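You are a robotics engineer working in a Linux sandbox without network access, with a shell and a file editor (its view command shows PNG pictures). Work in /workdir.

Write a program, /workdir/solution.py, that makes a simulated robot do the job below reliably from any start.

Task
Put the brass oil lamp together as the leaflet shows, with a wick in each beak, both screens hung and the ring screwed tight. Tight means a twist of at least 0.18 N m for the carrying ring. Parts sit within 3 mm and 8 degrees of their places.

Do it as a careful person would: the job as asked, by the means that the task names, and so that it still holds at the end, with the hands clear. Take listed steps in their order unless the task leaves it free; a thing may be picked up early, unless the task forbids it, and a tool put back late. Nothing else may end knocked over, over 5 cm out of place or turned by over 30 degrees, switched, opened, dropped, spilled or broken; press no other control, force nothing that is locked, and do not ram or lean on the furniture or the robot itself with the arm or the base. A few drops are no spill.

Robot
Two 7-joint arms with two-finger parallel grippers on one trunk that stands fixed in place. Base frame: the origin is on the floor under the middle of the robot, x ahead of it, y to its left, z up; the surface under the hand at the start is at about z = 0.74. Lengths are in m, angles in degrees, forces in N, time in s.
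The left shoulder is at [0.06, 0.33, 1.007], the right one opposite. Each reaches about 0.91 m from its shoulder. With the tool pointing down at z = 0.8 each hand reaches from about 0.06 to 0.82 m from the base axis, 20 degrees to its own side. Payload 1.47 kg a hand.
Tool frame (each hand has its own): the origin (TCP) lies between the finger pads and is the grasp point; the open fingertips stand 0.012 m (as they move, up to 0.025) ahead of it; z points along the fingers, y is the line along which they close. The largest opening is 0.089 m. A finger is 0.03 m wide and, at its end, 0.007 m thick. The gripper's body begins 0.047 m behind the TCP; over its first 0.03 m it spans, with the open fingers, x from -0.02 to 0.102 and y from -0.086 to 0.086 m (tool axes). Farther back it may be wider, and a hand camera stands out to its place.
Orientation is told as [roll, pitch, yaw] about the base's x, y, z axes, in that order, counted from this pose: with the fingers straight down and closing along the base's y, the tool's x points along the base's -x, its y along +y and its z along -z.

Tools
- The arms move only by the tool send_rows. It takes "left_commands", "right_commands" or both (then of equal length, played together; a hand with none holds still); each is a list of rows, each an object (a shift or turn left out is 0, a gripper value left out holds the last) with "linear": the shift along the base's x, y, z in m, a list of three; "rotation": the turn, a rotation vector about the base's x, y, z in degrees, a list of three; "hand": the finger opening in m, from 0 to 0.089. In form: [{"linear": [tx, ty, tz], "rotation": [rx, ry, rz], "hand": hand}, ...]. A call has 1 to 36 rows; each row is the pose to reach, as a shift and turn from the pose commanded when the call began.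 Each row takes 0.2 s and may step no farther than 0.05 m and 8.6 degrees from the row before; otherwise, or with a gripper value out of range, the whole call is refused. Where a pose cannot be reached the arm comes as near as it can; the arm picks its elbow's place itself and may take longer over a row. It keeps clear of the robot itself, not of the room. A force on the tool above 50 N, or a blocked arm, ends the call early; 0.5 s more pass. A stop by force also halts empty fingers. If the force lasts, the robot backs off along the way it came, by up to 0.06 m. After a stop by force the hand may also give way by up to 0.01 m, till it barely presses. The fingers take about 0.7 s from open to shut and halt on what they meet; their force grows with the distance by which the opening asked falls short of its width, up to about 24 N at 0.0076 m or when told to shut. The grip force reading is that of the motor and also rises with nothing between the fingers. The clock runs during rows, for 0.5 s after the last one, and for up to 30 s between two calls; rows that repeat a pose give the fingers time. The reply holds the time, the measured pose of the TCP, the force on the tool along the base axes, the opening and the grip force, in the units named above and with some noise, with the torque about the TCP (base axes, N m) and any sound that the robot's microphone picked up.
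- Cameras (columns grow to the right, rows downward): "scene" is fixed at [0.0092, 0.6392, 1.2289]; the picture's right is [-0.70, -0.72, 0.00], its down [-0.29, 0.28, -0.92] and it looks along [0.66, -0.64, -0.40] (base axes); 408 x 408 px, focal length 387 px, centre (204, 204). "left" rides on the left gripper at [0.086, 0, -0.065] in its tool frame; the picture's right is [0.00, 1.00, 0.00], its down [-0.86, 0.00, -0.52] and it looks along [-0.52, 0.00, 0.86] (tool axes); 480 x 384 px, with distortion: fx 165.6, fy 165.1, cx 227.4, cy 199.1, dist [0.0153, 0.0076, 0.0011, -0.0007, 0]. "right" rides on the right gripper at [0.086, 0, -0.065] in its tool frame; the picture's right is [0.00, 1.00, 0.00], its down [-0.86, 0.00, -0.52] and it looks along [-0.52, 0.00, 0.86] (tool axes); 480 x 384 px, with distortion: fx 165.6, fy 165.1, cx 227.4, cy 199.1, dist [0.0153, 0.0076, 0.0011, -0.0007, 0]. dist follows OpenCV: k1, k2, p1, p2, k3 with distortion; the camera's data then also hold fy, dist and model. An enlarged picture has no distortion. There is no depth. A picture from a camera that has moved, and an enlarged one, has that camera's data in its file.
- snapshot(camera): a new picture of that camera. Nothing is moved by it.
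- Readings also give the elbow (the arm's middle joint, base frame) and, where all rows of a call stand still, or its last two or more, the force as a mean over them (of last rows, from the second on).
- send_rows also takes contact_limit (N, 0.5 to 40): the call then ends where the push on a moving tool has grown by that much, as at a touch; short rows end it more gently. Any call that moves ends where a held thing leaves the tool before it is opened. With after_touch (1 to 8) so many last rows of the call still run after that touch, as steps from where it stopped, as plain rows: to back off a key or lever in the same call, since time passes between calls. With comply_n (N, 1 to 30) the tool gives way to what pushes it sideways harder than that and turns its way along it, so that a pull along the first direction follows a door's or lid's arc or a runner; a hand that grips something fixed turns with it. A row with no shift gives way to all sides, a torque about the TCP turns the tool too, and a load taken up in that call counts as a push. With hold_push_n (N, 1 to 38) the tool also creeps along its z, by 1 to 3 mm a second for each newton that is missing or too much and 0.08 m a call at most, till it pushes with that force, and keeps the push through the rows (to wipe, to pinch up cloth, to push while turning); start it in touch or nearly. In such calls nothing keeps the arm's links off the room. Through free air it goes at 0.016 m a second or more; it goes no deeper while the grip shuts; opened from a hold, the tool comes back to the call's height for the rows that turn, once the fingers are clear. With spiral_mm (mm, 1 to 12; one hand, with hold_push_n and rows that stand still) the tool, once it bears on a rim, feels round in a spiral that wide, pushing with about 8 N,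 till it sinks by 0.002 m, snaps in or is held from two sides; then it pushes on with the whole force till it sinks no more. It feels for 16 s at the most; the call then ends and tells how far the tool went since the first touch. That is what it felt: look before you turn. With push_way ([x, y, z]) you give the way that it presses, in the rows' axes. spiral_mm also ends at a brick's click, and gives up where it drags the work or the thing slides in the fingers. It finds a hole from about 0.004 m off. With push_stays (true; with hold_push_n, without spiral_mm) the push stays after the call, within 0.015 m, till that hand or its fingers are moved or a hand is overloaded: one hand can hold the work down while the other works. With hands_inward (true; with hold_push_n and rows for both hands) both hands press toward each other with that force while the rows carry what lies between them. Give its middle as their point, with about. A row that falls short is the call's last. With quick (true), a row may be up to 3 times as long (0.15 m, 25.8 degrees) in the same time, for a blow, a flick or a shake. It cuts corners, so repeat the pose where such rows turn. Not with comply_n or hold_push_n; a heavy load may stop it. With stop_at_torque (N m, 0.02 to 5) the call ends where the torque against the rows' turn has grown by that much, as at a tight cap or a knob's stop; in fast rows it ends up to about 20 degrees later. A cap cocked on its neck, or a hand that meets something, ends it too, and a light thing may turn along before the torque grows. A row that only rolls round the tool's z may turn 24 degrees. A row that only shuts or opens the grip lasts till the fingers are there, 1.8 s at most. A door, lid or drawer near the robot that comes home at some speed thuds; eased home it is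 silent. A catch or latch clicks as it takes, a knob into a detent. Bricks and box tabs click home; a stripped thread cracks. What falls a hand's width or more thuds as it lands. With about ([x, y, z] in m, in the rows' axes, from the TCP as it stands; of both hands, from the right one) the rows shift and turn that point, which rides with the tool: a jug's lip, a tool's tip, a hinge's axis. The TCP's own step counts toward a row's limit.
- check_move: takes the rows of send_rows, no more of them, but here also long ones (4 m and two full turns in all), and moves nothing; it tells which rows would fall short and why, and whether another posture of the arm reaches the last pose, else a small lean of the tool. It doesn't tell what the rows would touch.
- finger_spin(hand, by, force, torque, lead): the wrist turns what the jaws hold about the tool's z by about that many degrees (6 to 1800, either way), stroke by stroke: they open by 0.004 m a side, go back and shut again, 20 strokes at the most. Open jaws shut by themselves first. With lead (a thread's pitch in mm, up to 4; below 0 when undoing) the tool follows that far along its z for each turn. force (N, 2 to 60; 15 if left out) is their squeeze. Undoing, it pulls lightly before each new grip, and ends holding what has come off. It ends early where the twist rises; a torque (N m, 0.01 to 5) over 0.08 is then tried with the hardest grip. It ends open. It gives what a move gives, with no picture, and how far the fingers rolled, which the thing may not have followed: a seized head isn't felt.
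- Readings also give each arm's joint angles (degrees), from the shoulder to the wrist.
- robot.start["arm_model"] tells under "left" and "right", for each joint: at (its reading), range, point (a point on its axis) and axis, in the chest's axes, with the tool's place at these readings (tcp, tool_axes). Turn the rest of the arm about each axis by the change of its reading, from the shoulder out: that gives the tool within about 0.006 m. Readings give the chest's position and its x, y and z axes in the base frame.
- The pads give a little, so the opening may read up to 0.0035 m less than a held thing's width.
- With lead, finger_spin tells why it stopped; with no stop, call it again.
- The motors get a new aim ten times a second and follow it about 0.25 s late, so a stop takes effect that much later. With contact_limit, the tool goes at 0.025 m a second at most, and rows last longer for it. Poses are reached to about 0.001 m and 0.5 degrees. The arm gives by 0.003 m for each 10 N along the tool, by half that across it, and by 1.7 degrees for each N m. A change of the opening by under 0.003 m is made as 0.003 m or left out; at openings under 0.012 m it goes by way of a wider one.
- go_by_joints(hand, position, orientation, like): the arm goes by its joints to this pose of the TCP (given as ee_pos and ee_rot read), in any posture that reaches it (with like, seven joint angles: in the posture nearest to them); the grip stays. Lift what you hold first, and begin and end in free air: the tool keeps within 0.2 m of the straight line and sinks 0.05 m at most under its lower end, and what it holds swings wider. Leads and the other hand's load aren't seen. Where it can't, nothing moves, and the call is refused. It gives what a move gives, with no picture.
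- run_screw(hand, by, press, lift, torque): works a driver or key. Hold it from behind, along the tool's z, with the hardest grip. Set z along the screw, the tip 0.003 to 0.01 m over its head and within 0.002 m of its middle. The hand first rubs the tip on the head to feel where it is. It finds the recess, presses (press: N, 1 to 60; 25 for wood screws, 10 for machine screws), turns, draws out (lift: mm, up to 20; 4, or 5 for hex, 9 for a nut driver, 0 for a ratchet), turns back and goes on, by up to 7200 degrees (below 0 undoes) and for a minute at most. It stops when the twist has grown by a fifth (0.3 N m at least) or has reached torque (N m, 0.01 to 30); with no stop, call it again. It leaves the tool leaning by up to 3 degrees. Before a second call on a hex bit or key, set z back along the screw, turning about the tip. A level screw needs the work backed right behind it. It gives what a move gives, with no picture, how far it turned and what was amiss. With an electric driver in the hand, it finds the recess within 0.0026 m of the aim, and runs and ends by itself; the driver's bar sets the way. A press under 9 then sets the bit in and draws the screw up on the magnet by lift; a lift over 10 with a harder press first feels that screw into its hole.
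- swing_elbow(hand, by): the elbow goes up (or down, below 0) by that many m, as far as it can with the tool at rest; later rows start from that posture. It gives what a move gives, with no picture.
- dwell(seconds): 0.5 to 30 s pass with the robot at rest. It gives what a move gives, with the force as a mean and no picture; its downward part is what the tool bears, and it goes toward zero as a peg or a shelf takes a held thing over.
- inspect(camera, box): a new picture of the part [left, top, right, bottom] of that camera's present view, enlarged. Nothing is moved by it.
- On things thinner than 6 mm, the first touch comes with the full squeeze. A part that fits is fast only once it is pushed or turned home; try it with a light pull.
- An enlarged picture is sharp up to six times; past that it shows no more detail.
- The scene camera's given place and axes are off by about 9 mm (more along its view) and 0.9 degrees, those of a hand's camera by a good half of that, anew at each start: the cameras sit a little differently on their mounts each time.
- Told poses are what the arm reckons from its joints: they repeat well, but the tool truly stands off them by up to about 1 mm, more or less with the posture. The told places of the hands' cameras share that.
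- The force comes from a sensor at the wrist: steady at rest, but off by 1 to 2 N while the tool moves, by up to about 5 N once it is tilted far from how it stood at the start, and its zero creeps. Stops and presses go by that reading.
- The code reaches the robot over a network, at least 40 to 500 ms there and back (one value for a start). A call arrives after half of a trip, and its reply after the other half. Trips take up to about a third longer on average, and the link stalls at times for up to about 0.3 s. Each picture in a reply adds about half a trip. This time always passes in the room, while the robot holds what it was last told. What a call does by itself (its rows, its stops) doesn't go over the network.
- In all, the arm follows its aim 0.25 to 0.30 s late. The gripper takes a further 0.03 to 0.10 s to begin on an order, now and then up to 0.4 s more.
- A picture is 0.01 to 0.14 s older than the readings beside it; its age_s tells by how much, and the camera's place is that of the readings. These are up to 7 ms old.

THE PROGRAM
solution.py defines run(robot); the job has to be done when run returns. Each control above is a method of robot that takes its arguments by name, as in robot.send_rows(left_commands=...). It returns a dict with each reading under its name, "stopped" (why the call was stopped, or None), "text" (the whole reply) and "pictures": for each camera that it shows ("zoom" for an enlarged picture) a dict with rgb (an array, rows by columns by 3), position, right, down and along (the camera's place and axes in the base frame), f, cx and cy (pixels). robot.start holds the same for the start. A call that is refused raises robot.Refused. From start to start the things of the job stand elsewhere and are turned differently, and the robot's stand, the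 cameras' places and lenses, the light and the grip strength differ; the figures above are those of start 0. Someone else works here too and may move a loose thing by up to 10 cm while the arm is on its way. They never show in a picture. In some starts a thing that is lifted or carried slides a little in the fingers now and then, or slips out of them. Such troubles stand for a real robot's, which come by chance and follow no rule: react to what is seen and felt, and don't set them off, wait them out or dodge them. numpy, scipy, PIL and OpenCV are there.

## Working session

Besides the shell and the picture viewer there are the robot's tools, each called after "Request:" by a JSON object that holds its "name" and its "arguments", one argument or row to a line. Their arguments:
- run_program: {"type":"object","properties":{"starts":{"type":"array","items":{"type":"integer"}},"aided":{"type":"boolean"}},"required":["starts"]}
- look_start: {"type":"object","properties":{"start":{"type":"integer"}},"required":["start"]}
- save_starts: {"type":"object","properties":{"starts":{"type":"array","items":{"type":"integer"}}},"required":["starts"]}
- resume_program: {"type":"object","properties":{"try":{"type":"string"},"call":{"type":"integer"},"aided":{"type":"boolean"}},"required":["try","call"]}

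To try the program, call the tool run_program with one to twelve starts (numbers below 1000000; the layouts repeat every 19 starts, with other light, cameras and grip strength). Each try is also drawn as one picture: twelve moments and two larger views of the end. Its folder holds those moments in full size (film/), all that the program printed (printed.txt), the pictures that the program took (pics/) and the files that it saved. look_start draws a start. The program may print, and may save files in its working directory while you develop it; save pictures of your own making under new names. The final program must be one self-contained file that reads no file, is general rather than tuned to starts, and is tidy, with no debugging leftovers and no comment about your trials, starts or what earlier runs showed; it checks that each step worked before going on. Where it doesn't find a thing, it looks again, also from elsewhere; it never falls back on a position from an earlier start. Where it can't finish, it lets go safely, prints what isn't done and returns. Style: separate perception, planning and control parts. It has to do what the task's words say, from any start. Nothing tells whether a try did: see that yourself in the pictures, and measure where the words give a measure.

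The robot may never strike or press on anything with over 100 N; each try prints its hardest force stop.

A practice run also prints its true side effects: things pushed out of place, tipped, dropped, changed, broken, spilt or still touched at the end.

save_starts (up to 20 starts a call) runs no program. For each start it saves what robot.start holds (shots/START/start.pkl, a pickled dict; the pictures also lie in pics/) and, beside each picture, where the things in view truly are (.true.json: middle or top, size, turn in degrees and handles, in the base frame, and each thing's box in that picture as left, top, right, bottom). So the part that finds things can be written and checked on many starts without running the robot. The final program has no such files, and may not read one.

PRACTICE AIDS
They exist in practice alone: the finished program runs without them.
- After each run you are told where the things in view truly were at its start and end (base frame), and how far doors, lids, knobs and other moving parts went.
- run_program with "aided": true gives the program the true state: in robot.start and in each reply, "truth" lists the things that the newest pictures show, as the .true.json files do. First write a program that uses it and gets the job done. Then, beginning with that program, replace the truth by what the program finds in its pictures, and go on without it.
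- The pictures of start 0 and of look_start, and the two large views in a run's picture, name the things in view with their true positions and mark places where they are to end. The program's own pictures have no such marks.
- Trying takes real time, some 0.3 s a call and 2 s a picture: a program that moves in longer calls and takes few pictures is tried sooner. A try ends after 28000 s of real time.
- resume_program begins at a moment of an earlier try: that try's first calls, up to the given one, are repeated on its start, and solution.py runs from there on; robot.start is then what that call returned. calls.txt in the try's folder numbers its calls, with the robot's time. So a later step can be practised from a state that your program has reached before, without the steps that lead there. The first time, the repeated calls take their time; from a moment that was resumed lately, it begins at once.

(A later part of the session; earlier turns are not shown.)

```bash
cd /workdir && cat src/g_job.py
```

```text
# ======================================================================================
# The job: moving about and looking
# ======================================================================================

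SURVEY_WINDOWS = ((32, 70, 232, 230), (222, 70, 422, 230))
SURVEY_SHIFTS = ((0, 0), (0.07, 0.08), (-0.05, -0.1))


def travel(world, hand, posture):
    route = None if posture is None else plan_travel(world.space(hand), hand.q, posture, hand.boxes)
    if route is None:
        raise Mishap(f"the {hand.name} arm has no free way")
    for goal in route:
        hand.swing(goal)


def park(world, hand):
    if abs(hand.tool - hand.chain.forward(hand.home)[0]).max() > 0.02:
        travel(world, hand, hand.home)
    hand.open(FULL_OPENING)


def approach(world, reach):
    """Takes an empty hand to the entry of a piece of work, with its fingers set for it."""
    hand = reach.hand
    hand.open(min(hand.opening, reach.opening))
    travel(world, hand, reach.posture)
    hand.open(reach.opening)


def view_through(world, hand, windows):
    pictures = [hand.picture(window) for window in windows]
    blinds = []
    for each in world.hands:
        poses, halves = hand_boxes(each.opening)
        blinds.append([column[:-2 if each is hand else None] for column in (each.tool @ poses, halves + MM)])
    return View(pictures, hand.camera, merged(blinds))


def look(world, hand, things, margin=0.012):
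    """An enlarged view of the things."""
    corners = [carry(thing.frame, box_corners((thing.shape.boxes[0], thing.shape.boxes[1] + margin))) for thing in things]
    return view_through(world, hand, [hand.camera.window(hand.tool, np.vstack(corners))])


def look_twice(world, hand, things):
    """Views of the things from a hand and from the other one."""
    return [look(world, each, things) for each in (hand, world.other(hand))]


def visit(world, hand, lookouts):
    """Takes a hand's camera to each of the lookouts that it can reach, and pauses there."""
    park(world, world.other(hand))
    for lookout in lookouts:
        posture = plan_lookout(world, hand, *lookout)
        if posture is not None:
            travel(world, hand, posture)
            hand.open(FULL_OPENING)
            yield


def survey(world, shift):
    """Views of the whole table from both hands."""
    return [view_through(world, hand, SURVEY_WINDOWS)
            for hand in world.hands for _ in visit(world, hand, far_lookouts(world.table, hand, shift))]


def examine(world, part):
    """Looks at a loose part from near by and from several sides, to learn how it lies."""
    views = []
    for hand in sorted(world.hands, key=lambda hand: norm(hand.chain.shoulder - part.middle)):
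        if len(views) < 2:
            views += [look(world, hand, [part], 0.02) for _ in visit(world, hand, near_lookouts(part, hand))]
    if found := find_rest(part.shape, views, [thing for thing in world.things if thing is not part], world.table):
        part.frame = settle(found).frame


def first_look(world):
    """Finds the table and the things on it, and how the cameras sit."""
    hands, top, wide = world.hands, world.table.top, []
    world.things = [Thing(UNSEEN, pose((0.3, 0, top)))]
    for hand in hands:
        hand.move(raised(hand.tool, max(top + 0.35 - hand.tool[2, 3], 0)), stride=0.03)
    for hand in hands:
        tools = [tool_pose((0.4, hand.side * 0.25, top + 0.38), (0, 0, hand.side * yaw)) for yaw in (0, 10, 20)]
        travel(world, hand, plan_stop(hand, world.space(hand), tools, np.arange(3)))
        wide.append(view_through(world, hand, [(0, 0, *hand.camera.size)]))
        learn_table_colour(wide[-1])
    world.table = find_table(wide)
    world.things.append(find_leaflet(wide, world.table))
    for hand in hands:
        hand.home = plan_home(world, hand)
    views = survey(world, SURVEY_SHIFTS[0])
    calibrate(views, [find_leaflet(wide + views, world.table)], world.table)
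    things, scene = [], [find_leaflet(wide + views, world.table)]
    for shift in (None, *SURVEY_SHIFTS[1:]):
        if missing(things):
            views += survey(world, shift) if shift else []
            things += find_things(missing(things), views, scene + things, world.table)
            fit(things, views, things + scene, (2, 1.5, 1, 1), [hand.camera for hand in hands])
    world.things = [settle(thing) for thing in things] + [find_leaflet(wide + views, world.table)]
    world.lamp = world.loose(FOOT)


def missing(things):
    shapes = [thing.shape for thing in things]
    return [shape for shape, count in STOCK.items() for _ in range(count - shapes.count(shape))]


def find_lamp(world, views):
    """Finds the lamp again, where it was or elsewhere. Returns whether the views show it."""
    body = as_one(world.lamp)
    others = [thing for thing in world.things if thing not in world.lamp and thing.certain]
    if not confirm(body, views, others):
        body = next(iter(find_shape(body.shape, 1, views, others, world.table)), None)
    if body:
        shift_members(world.lamp, body)
        locate_turning(world.lamp, views, others + world.lamp)
    return body is not None


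def take_stock(world):
    """Looks the table and the lamp over again, from other places too, for whatever is not where it was."""
    views, doubted = [], [part for part in world.lamp[1:] if not part.certain]
    world.lamp = [part for part in world.lamp if part not in doubted]
    balance_arm(world.lamp)
    for shift in SURVEY_SHIFTS:
        views += survey(world, shift)
        lamp_found = find_lamp(world, views)
        for thing in world.loose():
            if thing.shape.colour == BRASS and not (thing.certain and confirm(thing, views, world.things)):
                world.things.remove(thing)
        shape = next_shape(world)
        for seat in free_seats(world, shape) if shape in missing(world.things) else ():
            part = Thing(shape, seat.frame)
            balance_arm([*map(replace, world.lamp), part])
            if seen_in_seat(part, views, world.things):
                world.mount(part)
        turned_up = find_things(missing(world.things), views, world.things, world.table)
        world.things += map(settle, turned_up)
        for part in turned_up:
            examine(world, part)
        if lamp_found and not missing(world.things):
            return
    for part in doubted:
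        if part.shape in missing(world.things) and seen_in_seat(part, views, world.things) is not False:
            world.mount(replace(part, certain=True))


def check_lamp(world, views, parts):
    """Checks that the views show the lamp, and none of these parts out of its seat."""
    found = locate_lamp(world.lamp, views, world.things)
    for part in parts:
        part.certain = found and seen_in_seat(part, views, world.things) is not False
    for part in parts:
        if not part.certain:
            raise Mishap(f"the {part.shape.name} is not seen in its seat")


# ======================================================================================
# The job: handling parts
# ======================================================================================

RING_CLEARANCE = 0.058  # the opening at which the fingers turn freely round the ring
TIGHT, AIMED_TORQUE = 0.18, 0.27  # N m; under a much harder twist the whole lamp would turn


def pick(world, reach):
    """Grips a part on the table, looking at it on the way down. Returns the tool's pose at the entry."""
    hand, part = reach.hand, reach.target
    park(world, world.other(hand))
    approach(world, reach)
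    way, planned, part.certain = reach.way, part.frame, False
    try:
        for start, end in ((1, 0.45), (0.45, 0.06)):
            if not confirm(part, [look(world, hand, [part])], world.things):
                raise Mishap(f"the {part.shape.name} is not where it was")
            way = part.frame @ inverse(planned) @ reach.way
            legs = [(blend(way[-1], way[0], start), 1.5 * MM), (blend(way[-1], way[0], end), 5 * MM)]
            if met := hand.feel(legs + [(way[-1], 1.5 * MM)] * (start < 1), 4):
                if norm((hand.tool - way[-1])[:3, 3]) > 3 * MM:
                    raise Mishap(f"the hand met something over the {part.shape.name}")
        if met:
            hand.move(raised(hand.tool, 1.5 * MM))
        part.rest = part.frame
        hand.grasp(part, reach.grip)
    except Mishap:
        hand.open(reach.opening)
        hand.move(way[0])
        raise
    return way[0]


def pass_over(world, giver, seat):
    """Hands a held part to the other hand, in a grip with which that one can seat it. Returns whether it could."""
    part, taker = giver.load, world.other(giver)
    space = world.free_space(taker, world.lamp, [part])
    onward = [plan_place(taker, space, part.shape, seat, grip) for grip in GRIPS[part.shape]]
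    meeting = plan_meeting(world, giver, part, giver.grip, onward)
    if meeting is None:
        return False
    giving, taking = meeting
    travel(world, giver, giving.posture)
    approach(world, taking)
    views = look_twice(world, taker, [part])
    held = locate_load(part, giver.tool, views, world.things)
    fit([held], views, [thing for thing in world.things if thing is not part], cameras=[views[1].loosen()])
    way = held.frame @ giver.grip.tool @ inverse(giving.way[0]) @ taking.way
    try:
        taker.move(way[0], way[1])
        if taker.feel([(way[-1], 3 * MM)], 4):
            raise Mishap(f"the {taker.name} hand met something on its way to the {part.shape.name}")
        part.frame = held.frame
        taker.grasp(part, taking.grip)
    except Mishap:
        taker.open(taking.opening)
        taker.move(way[0])
        raise
    giver.open(giving.opening)
    giver.move(giver.tool @ inverse(giving.way[0]) @ giving.way[-1])
    park(world, giver)
    return True


def align(world, hand, seat):
    """Brings a held part just over its seat by what both hands see. Returns the tool's pose at the seat."""
    part = hand.load
    for height in (seat.depth + 14 * MM, seat.depth + 9 * MM):
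        things = [part, Thing(part.shape, raised(seat.frame, max(seat.depth - part.shape.height - 0.01, 0)))]
        views = look_twice(world, hand, things + [seat.host] * (seat.host.shape is not FOOT))
        held = locate_load(part, hand.tool, views, world.things)
        if not locate_lamp(world.lamp, views, [thing for thing in world.things if thing is not part], [held]):
            raise Mishap("the lamp is not where it was")
        hand.grip, part.frame = replace(hand.grip, tool=inverse(held.frame) @ hand.tool), held.frame
        goal = seated_tool(hand, seat)
        hand.move(raised(goal, max(hand.tool[2, 3] - goal[2, 3], height)), raised(goal, height), stride=5 * MM)
    return goal


def lower(hand, goal, seat):
    """Lowers a held part towards its seat, slowly where it may catch. Returns whether it has got there.

    A part that has slid in the fingers arrives early; it counts as seated once it is also held from the sides.
    """
    stop = release_height(hand.load.shape, seat)
    leeway = stop + (5 * MM if hand.load.shape is RING else 2.5 * MM)
    marks = ((max(seat.depth - 19 * MM, stop + 3 * MM), 1.3 * MM), (stop + 3 * MM, 5 * MM), (stop or -9 * MM, MM))
    for spiral in (2.5 * MM, 4.5 * MM, None):
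        start = hand.tool
        height = start[2, 3] - goal[2, 3]
        met = hand.feel([(raised(start, mark - height), stride) for mark, stride in marks if mark < height], 4.5)
        if hand.tool[2, 3] - goal[2, 3] < leeway:
            return met or seat.host.shape is FOOT
        if spiral:
            caught = hand.wriggle(spiral)
            if hand.tool[2, 3] - goal[2, 3] < -9 * MM:
                return False
            if hand.tool[2, 3] - goal[2, 3] < (9 * MM if caught else leeway):
                return True
    return False


def insert(world, hand, seat):
    """Puts a held part into its seat and keeps hold of it. Returns the tool's pose for that."""
    for _ in range(3):
        goal = align(world, hand, seat)
        if lower(hand, goal, seat):
            return goal
        hand.move(raised(hand.tool, goal[2, 3] + seat.entry - hand.tool[2, 3]), stride=5 * MM)
    raise Mishap(f"the {hand.load.shape.name} does not go into its seat")


def tighten(hand):
    """Turns the snug ring on in small steps, from a fresh grip. Returns whether the twist has risen enough."""
    ring, grip = hand.load, hand.grip
    hand.open(grip.width + 0.012)
    rest = hand.torque
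    hand.grasp(ring, grip)
    torques = [0.0]
    while len(torques) < 18 and np.mean(torques[-2:]) < AIMED_TORQUE:
        hand.roll(7, 7)
        torques.append(hand.torque - rest)
    return np.mean(torques[-2:]) > TIGHT + 0.03


def screw_down(hand, goal):
    """Turns the ring, which the hand holds on the rod's thread, in half turns. Returns whether it has got tight."""
    ring, grip = hand.load, hand.grip

    def turned():
        return (heading((inverse(goal) @ hand.tool)[:2, 0]) / DEG + 30) % 360 - 30

    for _ in range(16):
        rest = hand.torque
        stopped = hand.roll(180 - turned(), 8, hold_push_n=3, stop_at_torque=0.12)
        if (stopped or hand.torque - rest > 0.1) and tighten(hand):
            return True
        if turned() > 170:
            hand.open(RING_CLEARANCE)
            hand.roll(-180, 20)
            hand.move(goal @ about_z(turned()))
            hand.grasp(ring, grip)
    return False


def line_up(world, hand):
    """Swings the screen arm into line with the beaks by the screen that the hand holds in its socket."""
    font, arm = world.mounted(FONT)[0], world.mounted(ARM)[0]
    angle = wrap(heading(font.frame[:2, 0]) - heading(arm.frame[:2, 0]), np.pi / 2)
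    motion = twist(np.r_[0, 0, 0, 0, 0, angle], arm.frame[:3, 3])
    eased = raised(hand.tool, 4 * MM)
    hand.move(eased, motion @ eased, stride=2 * MM)
    for part in [arm] + world.mounted(SCREEN):
        part.frame = motion @ part.frame


def put_on(world, place):
    """Mounts a held part on the lamp, draws back and looks whether it sits there."""
    hand, seat, part = place.hand, place.target, place.hand.load
    travel(world, hand, np.r_[place.posture[:6], -160 * DEG * hand.chain.roll_sense] if part.shape is RING else place.posture)
    goal = insert(world, hand, seat)
    frame = goal @ inverse(hand.grip.tool)
    try:
        if part.shape is RING:
            world.tight = screw_down(hand, goal)
            frame = pose(frame[:3, 3], part.frame[:3, :3])
        if part.shape is SCREEN:
            line_up(world, hand)
    finally:
        hand.open(place.opening)
        part.frame, part.certain = frame, False
        world.mount(part)
        beneath = abs(hand.tool[2, 1]) > 0.15  # a finger that lies under the part has to come out before it goes up
        clear = hand.tool @ pose(-0.03 * beneath * Z)
        hand.move(clear, raised(clear, seat.entry))
    check_lamp(world, look_twice(world, hand, [part] + [seat.host] * (seat.host.shape is not FOOT)), [part])


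def put_down(world, place):
    """Sets a held part on the table."""
    hand, part, goal = place.hand, place.hand.load, place.way[-1]
    travel(world, hand, place.posture)
    hand.feel([(raised(goal, 6 * MM), 5 * MM), (raised(goal, -3 * MM), MM)], 3)
    hand.open(place.opening)
    settle(part)
    hand.move(place.way[0])
    part.certain = confirm(part, [look(world, hand, [part])], world.things)
    if not part.certain:
        raise Mishap(f"the {part.shape.name} has not stayed where it was put")


def transfer(world, reach, seat):
    """Takes a part from the table to a seat, by way of the other hand if need be."""
    hand, shape = reach.hand, reach.target.shape
    hand.move(pick(world, reach), stride=0.01)
    place = plan_place(hand, world.space(hand, work=world.lamp), shape, seat, hand.grip)
    if (place is None or place.cost > PASSING) and pass_over(world, hand, seat):
        hand = world.other(hand)
        place = plan_place(hand, world.space(hand, work=world.lamp), shape, seat, hand.grip)
    if place is None:
        raise Mishap(f"the {shape.name} is not held in a way to seat it")
    (put_on if seat.host else put_down)(world, place)


def nudge(world, reach):
    """Pushes a part along the table with shut fingers, and looks for it anew."""
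    hand, way = reach.hand, reach.way
    park(world, world.other(hand))
    approach(world, reach)
    if not hand.feel([(way[1], 5 * MM), (way[2], 2 * MM)], 4):
        reach.target.certain = False
        hand.feel([(way[-2], 3 * MM)], 8)
    hand.move(pose((way[-1] - way[-2])[:3, 3]) @ hand.tool)
    take_stock(world)


def unload(world, hand):
    """Sets a held part down on a free spot, as it lay before or as it lies best."""
    part = hand.load
    seats = spare_seats(world, part, [natural_rest(part.shape), part.rest])
    for gap in (0, 6 * MM, 15 * MM):
        spots = [replace(seat, local=raised(seat.local, gap)) for seat in seats]
        if place := cheapest(plan_place(hand, world.space(hand), part.shape, spot, hand.grip) for spot in spots):
            return put_down(world, place)
    raise Mishap(f"there is no room for the {part.shape.name}")


# ======================================================================================
# The job: its steps
# ======================================================================================

ORDER = (BALUSTER, DISH, BEAD, FONT, WICK, COVER, ARM, SCREEN, RING)


def next_shape(world):
    return next((shape for shape in ORDER if len(world.mounted(shape)) < STOCK[shape]), None)


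def shift_foot(world):
    """Carries the foot by its rod to the site, or back again if it meets something there."""
    foot = world.lamp[0]
    reach, lift = plan_shift(world)
    if reach is None:
        raise Mishap("no hand can move the foot")
    hand = reach.hand
    pick(world, reach)
    for goal in (pose((world.site - foot.frame[:3, 3]) * (1, 1, 0)) @ hand.tool, hand.tool):
        hand.move(raised(hand.tool, goal[2, 3] + lift + 4 * MM - hand.tool[2, 3]), stride=4 * MM)
        hand.move(raised(goal, lift + 4 * MM), stride=0.012)
        hand.feel([(raised(goal, 8 * MM), 4 * MM), (raised(goal, -8 * MM), MM)], 7)
        if hand.tool[2, 3] - goal[2, 3] < 4 * MM:
            break
    hand.open(reach.opening)
    foot.frame = pose((*foot.frame[:2, 3], world.table.top))
    hand.move(raised(goal, 0.085))
    if not confirm(foot, [look(world, hand, [foot])], world.things) or norm(world.site - foot.frame[:3, 3]) > 0.01:
        raise Mishap("the foot has not got to the site")


def make_room(world):
    """Brings the foot to a site that both hands reach well, and clears that first."""
    world.site, blocking = choose_site(world)
    for hand in world.hands:
        hand.home = plan_home(world, hand)
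    for part in blocking:
        plan = plan_aside(world, part)
        if plan is None:
            raise Mishap(f"no hand can move the {part.shape.name} aside")
        transfer(world, *plan)
    if norm(world.site - world.lamp[0].frame[:3, 3]) > 2 * MM:
        shift_foot(world)


def mount_next(world):
    """Puts the next part on the lamp, or moves something that keeps the hands from it."""
    shape = next_shape(world)
    parts, seats = world.loose(shape), free_seats(world, shape)
    if not parts:
        raise Mishap(f"no {shape.name} is to be seen")
    if plan := plan_fetch(world, parts, seats) or plan_clearing(world, parts, seats):
        transfer(world, *plan)
    elif reach := cheapest(plan_nudge(world, part) for part in parts):
        nudge(world, reach)
    else:
        raise Mishap(f"no hand can get the {shape.name} to its seat")


def last_look(world):
    """Looks the whole lamp over for the parts that nothing holds in their seats."""
    for hand in world.hands:
        park(world, hand)
    check_lamp(world, look_twice(world, world.hands[0], world.lamp), world.mounted(WICK) + world.mounted(SCREEN))


def recover(world):
    for hand in world.hands:
        if hand.load:
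            part = hand.load
            park(world, world.other(hand))
            unload(world, hand)
            part.certain = False
    take_stock(world)


def assemble(world):
    first_look(world)
    if not world.lamp:
        raise Mishap("the foot is not to be seen")
    ready, troubled, mishaps = False, False, 0
    for _ in range(40):
        try:
            if troubled:
                recover(world)
            troubled = False
            if not ready:
                make_room(world)
                ready = True
            if next_shape(world) is None:
                return last_look(world)
            mount_next(world)
        except Mishap as mishap:
            print(f"Trying again: {mishap}.")
            troubled, mishaps = True, mishaps + 1
            if mishaps > 8:
                raise


def run(robot):
    readings = dict(robot.start)
    hands = [Hand(robot, name, readings) for name in ("left", "right")]
    world = World(Table(0.2, 0.9, min(-0.55, hands[1].read("elbow")[1] - 0.12), 0.7), hands)
    try:
        assemble(world)
    except Mishap as mishap:
        print(f"Giving up: {mishap}.")
    for hand in hands:
        try:
            if hand.load:
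                unload(world, hand)
            park(world, hand)
        except Mishap as mishap:
            print(f"The {hand.name} hand could not be cleared: {mishap}.")
    undone = [f"{shape.name} not mounted" for shape in missing(world.lamp) if shape in ORDER] + ["ring not tight"] * (not world.tight)
    print("Not done: " + ", ".join(undone) + "." if undone else "The lamp is put together.")
```

Request:
{"name": "run_program", "arguments": {
  "starts": [23,25,28,31,37,20],
  "aided": true
}}

```text
start 23: the program ran to its end; ended at 1715 s after 786 calls; force stops 0; side effects: none; picture: runs/027_start23/film.png
truly, at the start (base frame, m): lamp foot middle [0.598, -0.041, 0.844], turned -8.0 degrees; lamp baluster middle [0.628, 0.317, 0.759], turned -166.0 degrees; drip dish middle [0.53, 0.141, 0.75], turned -109.0 degrees; brass bead middle [0.703, 0.319, 0.75], turned 139.0 degrees; oil font middle [0.477, 0.369, 0.755], turned 53.0 degrees; wick holder middle [0.535, -0.207, 0.747], turned 101.0 degrees; wick holder middle [0.427, 0.017, 0.757], turned -37.0 degrees; wick holder middle [0.562, -0.255, 0.757], turned 162.0 degrees; wick holder middle [0.57, -0.314, 0.757], turned 168.0 degrees; domed cover middle [0.762, 0.155, 0.753], turned -156.0 degrees; screen arm middle [0.501, -0.499, 0.751], turned -107.0 degrees; lamp screen middle [0.653, -0.179, 0.76], turned 97.0 degrees; lamp screen middle [0.512, -0.173, 0.746], turned 93.0 degrees; carrying ring middle [0.588, -0.39, 0.748], turned -163.0 degrees; wick stand middle [0.422, -0.3, 0.753], turned -90.0 degrees; screen rest middle [0.637, -0.251, 0.772], turned -97.0 degrees
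truly, at the end (base frame, m): lamp foot middle [0.42, 0.001, 0.844], turned -16.0 degrees; lamp baluster middle [0.42, 0.001, 0.799], turned 155.0 degrees; drip dish middle [0.42, 0.0, 0.828], turned -84.0 degrees; brass bead middle [0.42, 0.001, 0.848], turned 80.0 degrees; oil font middle [0.419, 0.001, 0.873], turned 42.0 degrees; wick holder middle [0.452, -0.036, 0.893], turned 131.0 degrees; wick holder middle [0.456, 0.035, 0.893], turned -36.0 degrees; wick holder middle [0.387, 0.038, 0.893], turned -81.0 degrees; wick holder middle [0.382, -0.032, 0.893], turned -153.0 degrees; domed cover middle [0.765, 0.155, 0.753], turned -156.0 degrees; screen arm middle [0.419, 0.001, 0.918], turned 132.0 degrees; lamp screen middle [0.471, -0.058, 0.909], turned -48.0 degrees; lamp screen middle [0.368, 0.059, 0.909], turned 132.0 degrees; carrying ring middle [0.588, -0.39, 0.748], turned -163.0 degrees; wick stand middle [0.422, -0.3, 0.753], turned -90.0 degrees
Trying again: the cover slipped out of the fingers.
Trying again: the screen arm slipped out of the fingers.
Trying again: the screen slipped out of the fingers.
Trying again: the screen is not seen in its seat.
Trying again: the screen is not seen in its seat.
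Trying again: no screen is to be seen.
Trying again: the screen is not where it was.
Trying again: no hand can get the screen to its seat.
Trying again: no hand can get the screen to its seat.
Giving up: no hand can get the screen to its seat.
Not done: screen not mounted, carrying ring not mounted, ring not tight.

start 25: the program ran to its end; ended at 1337 s after 852 calls; force stops 0; side effects: none; picture: runs/027_start25/film.png
truly, at the start (base frame, m): lamp foot middle [0.566, -0.114, 0.844], turned 144.0 degrees; lamp baluster middle [0.597, 0.03, 0.759], turned 35.0 degrees; drip dish middle [0.756, -0.015, 0.75], turned -171.0 degrees; brass bead middle [0.435, 0.003, 0.75], turned 138.0 degrees; oil font middle [0.416, 0.215, 0.755], turned 113.0 degrees; wick holder middle [0.498, -0.587, 0.757], turned 179.0 degrees; wick holder middle [0.546, -0.493, 0.757], turned -54.0 degrees; wick holder middle [0.38, -0.561, 0.757], turned -38.0 degrees; wick holder middle [0.515, -0.241, 0.757], turned 145.0 degrees; domed cover middle [0.629, 0.152, 0.753], turned 59.0 degrees; screen arm middle [0.41, -0.13, 0.751], turned 64.0 degrees; lamp screen middle [0.417, -0.282, 0.748], turned -45.0 degrees; lamp screen middle [0.576, -0.252, 0.746], turned 86.0 degrees; carrying ring middle [0.393, -0.257, 0.748], turned -102.0 degrees; wick stand middle [0.372, -0.401, 0.753], turned -90.0 degrees; screen rest middle [0.587, -0.35, 0.772], turned -90.0 degrees
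truly, at the end (base frame, m): lamp foot middle [0.376, 0.081, 0.844], turned 150.0 degrees; lamp baluster middle [0.376, 0.08, 0.799], turned -54.0 degrees; drip dish middle [0.377, 0.081, 0.828], turned 46.0 degrees; brass bead middle [0.376, 0.081, 0.848], turned 151.0 degrees; oil font middle [0.376, 0.081, 0.873], turned 51.0 degrees; wick holder middle [0.407, 0.12, 0.893], turned -98.0 degrees; wick holder middle [0.337, 0.112, 0.893], turned 99.0 degrees; wick holder middle [0.415, 0.05, 0.893], turned -38.0 degrees; wick holder middle [0.345, 0.043, 0.893], turned -172.0 degrees; domed cover middle [0.376, 0.081, 0.901], turned 38.0 degrees; screen arm middle [0.376, 0.081, 0.925], turned 141.0 degrees; lamp screen middle [0.387, -0.108, 0.748], turned 31.0 degrees; lamp screen middle [0.437, 0.032, 0.913], turned -39.0 degrees; carrying ring middle [0.393, -0.257, 0.748], turned -102.0 degrees; wick stand middle [0.372, -0.401, 0.753], turned -90.0 degrees
Trying again: the right hand did not get where it was sent.
Trying again: the right hand did not get where it was sent.
Trying again: the right hand did not get where it was sent.
Trying again: the right hand did not get where it was sent.
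Trying again: the right hand did not get where it was sent.
Trying again: the right hand did not get where it was sent.
Trying again: the right hand did not get where it was sent.
Trying again: the screen is not held in a way to seat it.
Trying again: the right hand did not get where it was sent.
Giving up: the right hand did not get where it was sent.
Not done: screen not mounted, carrying ring not mounted, ring not tight.

start 28: the program ran to its end; ended at 939 s after 522 calls; force stops 0; side effects: none; picture: runs/027_start28/film.png
truly, at the start (base frame, m): lamp foot middle [0.451, -0.079, 0.844], turned -31.0 degrees; lamp baluster middle [0.351, 0.138, 0.759], turned 35.0 degrees; drip dish middle [0.748, -0.094, 0.75], turned -134.0 degrees; brass bead middle [0.371, 0.035, 0.75], turned -91.0 degrees; oil font middle [0.546, 0.298, 0.755], turned -90.0 degrees; wick holder middle [0.407, -0.258, 0.757], turned -74.0 degrees; wick holder middle [0.382, -0.211, 0.757], turned 137.0 degrees; wick holder middle [0.618, -0.192, 0.757], turned -86.0 degrees; wick holder middle [0.523, -0.424, 0.757], turned -51.0 degrees; domed cover middle [0.597, 0.011, 0.753], turned -111.0 degrees; screen arm middle [0.523, -0.29, 0.751], turned 93.0 degrees; lamp screen middle [0.651, -0.248, 0.759], turned 171.0 degrees; lamp screen middle [0.462, -0.56, 0.746], turned 102.0 degrees; carrying ring middle [0.563, -0.52, 0.748], turned 106.0 degrees; wick stand middle [0.372, -0.4, 0.753], turned -90.0 degrees; screen rest middle [0.6, -0.295, 0.772], turned -99.0 degrees
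truly, at the end (base frame, m): lamp foot middle [0.45, -0.084, 0.844], turned -43.0 degrees; lamp baluster middle [0.451, -0.085, 0.799], turned 44.0 degrees; drip dish middle [0.451, -0.085, 0.828], turned -62.0 degrees; brass bead middle [0.451, -0.085, 0.848], turned 135.0 degrees; oil font middle [0.451, -0.085, 0.873], turned -72.0 degrees; wick holder middle [0.435, -0.038, 0.893], turned -76.0 degrees; wick holder middle [0.465, -0.132, 0.893], turned 140.0 degrees; wick holder middle [0.498, -0.069, 0.893], turned -17.0 degrees; wick holder middle [0.403, -0.1, 0.893], turned -24.0 degrees; domed cover middle [0.451, -0.085, 0.901], turned -117.0 degrees; screen arm middle [0.451, -0.084, 0.925], turned 108.0 degrees; lamp screen middle [0.426, -0.01, 0.916], turned 108.0 degrees; lamp screen middle [0.474, -0.159, 0.916], turned -72.0 degrees; carrying ring middle [0.45, -0.084, 0.965], turned -122.0 degrees; wick stand middle [0.372, -0.4, 0.753], turned -90.0 degrees
Trying again: the screen slipped out of the fingers.
Trying again: the carrying ring is not seen in its seat.
The lamp is put together.

start 31: the program ran to its end; ended at 1000 s after 466 calls; force stops 0; side effects: none; picture: runs/027_start31/film.png
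truly, at the start (base frame, m): lamp foot middle [0.493, -0.077, 0.844], turned -91.0 degrees; lamp baluster middle [0.45, 0.216, 0.759], turned 60.0 degrees; drip dish middle [0.482, 0.096, 0.75], turned 166.0 degrees; brass bead middle [0.613, 0.235, 0.75], turned -65.0 degrees; oil font middle [0.395, 0.385, 0.755], turned 101.0 degrees; wick holder middle [0.401, -0.255, 0.757], turned -169.0 degrees; wick holder middle [0.44, -0.196, 0.757], turned -136.0 degrees; wick holder middle [0.399, -0.143, 0.757], turned -46.0 degrees; wick holder middle [0.28, -0.447, 0.757], turned -64.0 degrees; domed cover middle [0.339, -0.056, 0.753], turned 158.0 degrees; screen arm middle [0.6, -0.203, 0.751], turned 97.0 degrees; lamp screen middle [0.29, -0.106, 0.746], turned 170.0 degrees; lamp screen middle [0.452, -0.27, 0.749], turned -135.0 degrees; carrying ring middle [0.546, -0.536, 0.748], turned 8.0 degrees; screen rest middle [0.511, -0.323, 0.772], turned -105.0 degrees; wick stand middle [0.322, -0.35, 0.753], turned -90.0 degrees
truly, at the end (base frame, m): lamp foot middle [0.357, 0.149, 0.844], turned -92.0 degrees; lamp baluster middle [0.357, 0.149, 0.799], turned 35.0 degrees; drip dish middle [0.357, 0.149, 0.828], turned -70.0 degrees; brass bead middle [0.357, 0.149, 0.848], turned -68.0 degrees; oil font middle [0.357, 0.148, 0.873], turned 148.0 degrees; wick holder middle [0.399, 0.122, 0.893], turned 171.0 degrees; wick holder middle [0.331, 0.105, 0.893], turned -102.0 degrees; wick holder middle [0.383, 0.19, 0.893], turned -16.0 degrees; wick holder middle [0.314, 0.174, 0.893], turned 124.0 degrees; domed cover middle [0.357, 0.149, 0.901], turned -156.0 degrees; screen arm middle [0.357, 0.148, 0.925], turned -31.0 degrees; lamp screen middle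 [0.29, 0.189, 0.916], turned 149.0 degrees; lamp screen middle [0.423, 0.108, 0.916], turned -31.0 degrees; carrying ring middle [0.357, 0.149, 0.965], turned -88.0 degrees; wick stand middle [0.322, -0.35, 0.753], turned -90.0 degrees; screen rest middle [0.511, -0.323, 0.772], turned -105.0 degrees
Trying again: the drip dish is not where it was.
The lamp is put together.

start 37: the program ran to its end; ended at 1290 s after 554 calls; force stops 0; side effects: none; picture: runs/027_start37/film.png
truly, at the start (base frame, m): lamp foot middle [0.609, -0.153, 0.844], turned -95.0 degrees; lamp baluster middle [0.496, -0.207, 0.759], turned -89.0 degrees; drip dish middle [0.514, 0.059, 0.75], turned -70.0 degrees; brass bead middle [0.481, -0.13, 0.75], turned -40.0 degrees; oil font middle [0.52, 0.304, 0.755], turned 51.0 degrees; wick holder middle [0.541, -0.522, 0.757], turned -167.0 degrees; wick holder middle [0.699, -0.392, 0.757], turned 23.0 degrees; wick holder middle [0.418, -0.193, 0.757], turned 53.0 degrees; wick holder middle [0.45, -0.227, 0.757], turned 166.0 degrees; domed cover middle [0.797, 0.075, 0.753], turned 162.0 degrees; screen arm middle [0.515, -0.338, 0.751], turned 81.0 degrees; lamp screen middle [0.605, -0.587, 0.746], turned -4.0 degrees; lamp screen middle [0.58, -0.313, 0.747], turned 138.0 degrees; carrying ring middle [0.477, -0.592, 0.748], turned -31.0 degrees; wick stand middle [0.422, -0.4, 0.753], turned -90.0 degrees; screen rest middle [0.629, -0.324, 0.772], turned -88.0 degrees
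truly, at the end (base frame, m): lamp foot middle [0.425, -0.054, 0.844], turned -88.0 degrees; lamp baluster middle [0.425, -0.055, 0.799], turned -78.0 degrees; drip dish middle [0.426, -0.055, 0.828], turned -73.0 degrees; brass bead middle [0.425, -0.055, 0.848], turned 104.0 degrees; oil font middle [0.426, -0.055, 0.873], turned 33.0 degrees; wick holder middle [0.468, -0.028, 0.893], turned -120.0 degrees; wick holder middle [0.384, -0.082, 0.893], turned 56.0 degrees; wick holder middle [0.453, -0.097, 0.893], turned 54.0 degrees; wick holder middle [0.398, -0.013, 0.893], turned -178.0 degrees; domed cover middle [0.426, -0.055, 0.901], turned 107.0 degrees; screen arm middle [0.425, -0.054, 0.925], turned 124.0 degrees; lamp screen middle [0.381, 0.01, 0.916], turned 124.0 degrees; lamp screen middle [0.469, -0.118, 0.916], turned -56.0 degrees; carrying ring middle [0.425, -0.054, 0.965], turned 73.0 degrees; wick stand middle [0.422, -0.4, 0.753], turned -90.0 degrees
Trying again: the screen does not go into its seat.
The lamp is put together.

start 20: the program ran to its end; ended at 1031 s after 564 calls; force stops 0; side effects: none; picture: runs/027_start20/film.png
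truly, at the start (base frame, m): lamp foot middle [0.65, -0.189, 0.844], turned -1.0 degrees; lamp baluster middle [0.516, 0.337, 0.759], turned 121.0 degrees; drip dish middle [0.621, 0.05, 0.75], turned -101.0 degrees; brass bead middle [0.446, 0.053, 0.75], turned 145.0 degrees; oil font middle [0.398, 0.169, 0.755], turned 93.0 degrees; wick holder middle [0.494, -0.036, 0.757], turned -113.0 degrees; wick holder middle [0.394, -0.286, 0.747], turned -128.0 degrees; wick holder middle [0.536, -0.586, 0.757], turned -89.0 degrees; wick holder middle [0.364, -0.258, 0.757], turned 177.0 degrees; domed cover middle [0.684, 0.181, 0.753], turned 94.0 degrees; screen arm middle [0.465, -0.184, 0.751], turned 98.0 degrees; lamp screen middle [0.676, -0.059, 0.746], turned 133.0 degrees; lamp screen middle [0.443, -0.27, 0.746], turned 113.0 degrees; carrying ring middle [0.593, -0.539, 0.748], turned -72.0 degrees; wick stand middle [0.372, -0.4, 0.753], turned -90.0 degrees; screen rest middle [0.557, -0.384, 0.772], turned -105.0 degrees
truly, at the end (base frame, m): lamp foot middle [0.371, 0.01, 0.844], turned -4.0 degrees; lamp baluster middle [0.372, 0.01, 0.799], turned 68.0 degrees; drip dish middle [0.371, 0.01, 0.828], turned 25.0 degrees; brass bead middle [0.372, 0.01, 0.848], turned 9.0 degrees; oil font middle [0.371, 0.01, 0.873], turned 133.0 degrees; wick holder middle [0.337, 0.046, 0.893], turned 148.0 degrees; wick holder middle [0.408, 0.044, 0.893], turned -73.0 degrees; wick holder middle [0.336, -0.024, 0.893], turned -12.0 degrees; wick holder middle [0.405, -0.027, 0.893], turned -177.0 degrees; domed cover middle [0.371, 0.01, 0.901], turned 60.0 degrees; screen arm middle [0.371, 0.01, 0.925], turned 134.0 degrees; lamp screen middle [0.317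, 0.067, 0.916], turned 134.0 degrees; lamp screen middle [0.425, -0.046, 0.916], turned -46.0 degrees; carrying ring middle [0.371, 0.01, 0.965], turned -103.0 degrees; wick stand middle [0.372, -0.4, 0.753], turned -90.0 degrees; screen rest middle [0.557, -0.384, 0.772], turned -105.0 degrees
Trying again: the foot has not got to the site.
Trying again: the drip dish slipped out of the fingers.
The lamp is put together.
```

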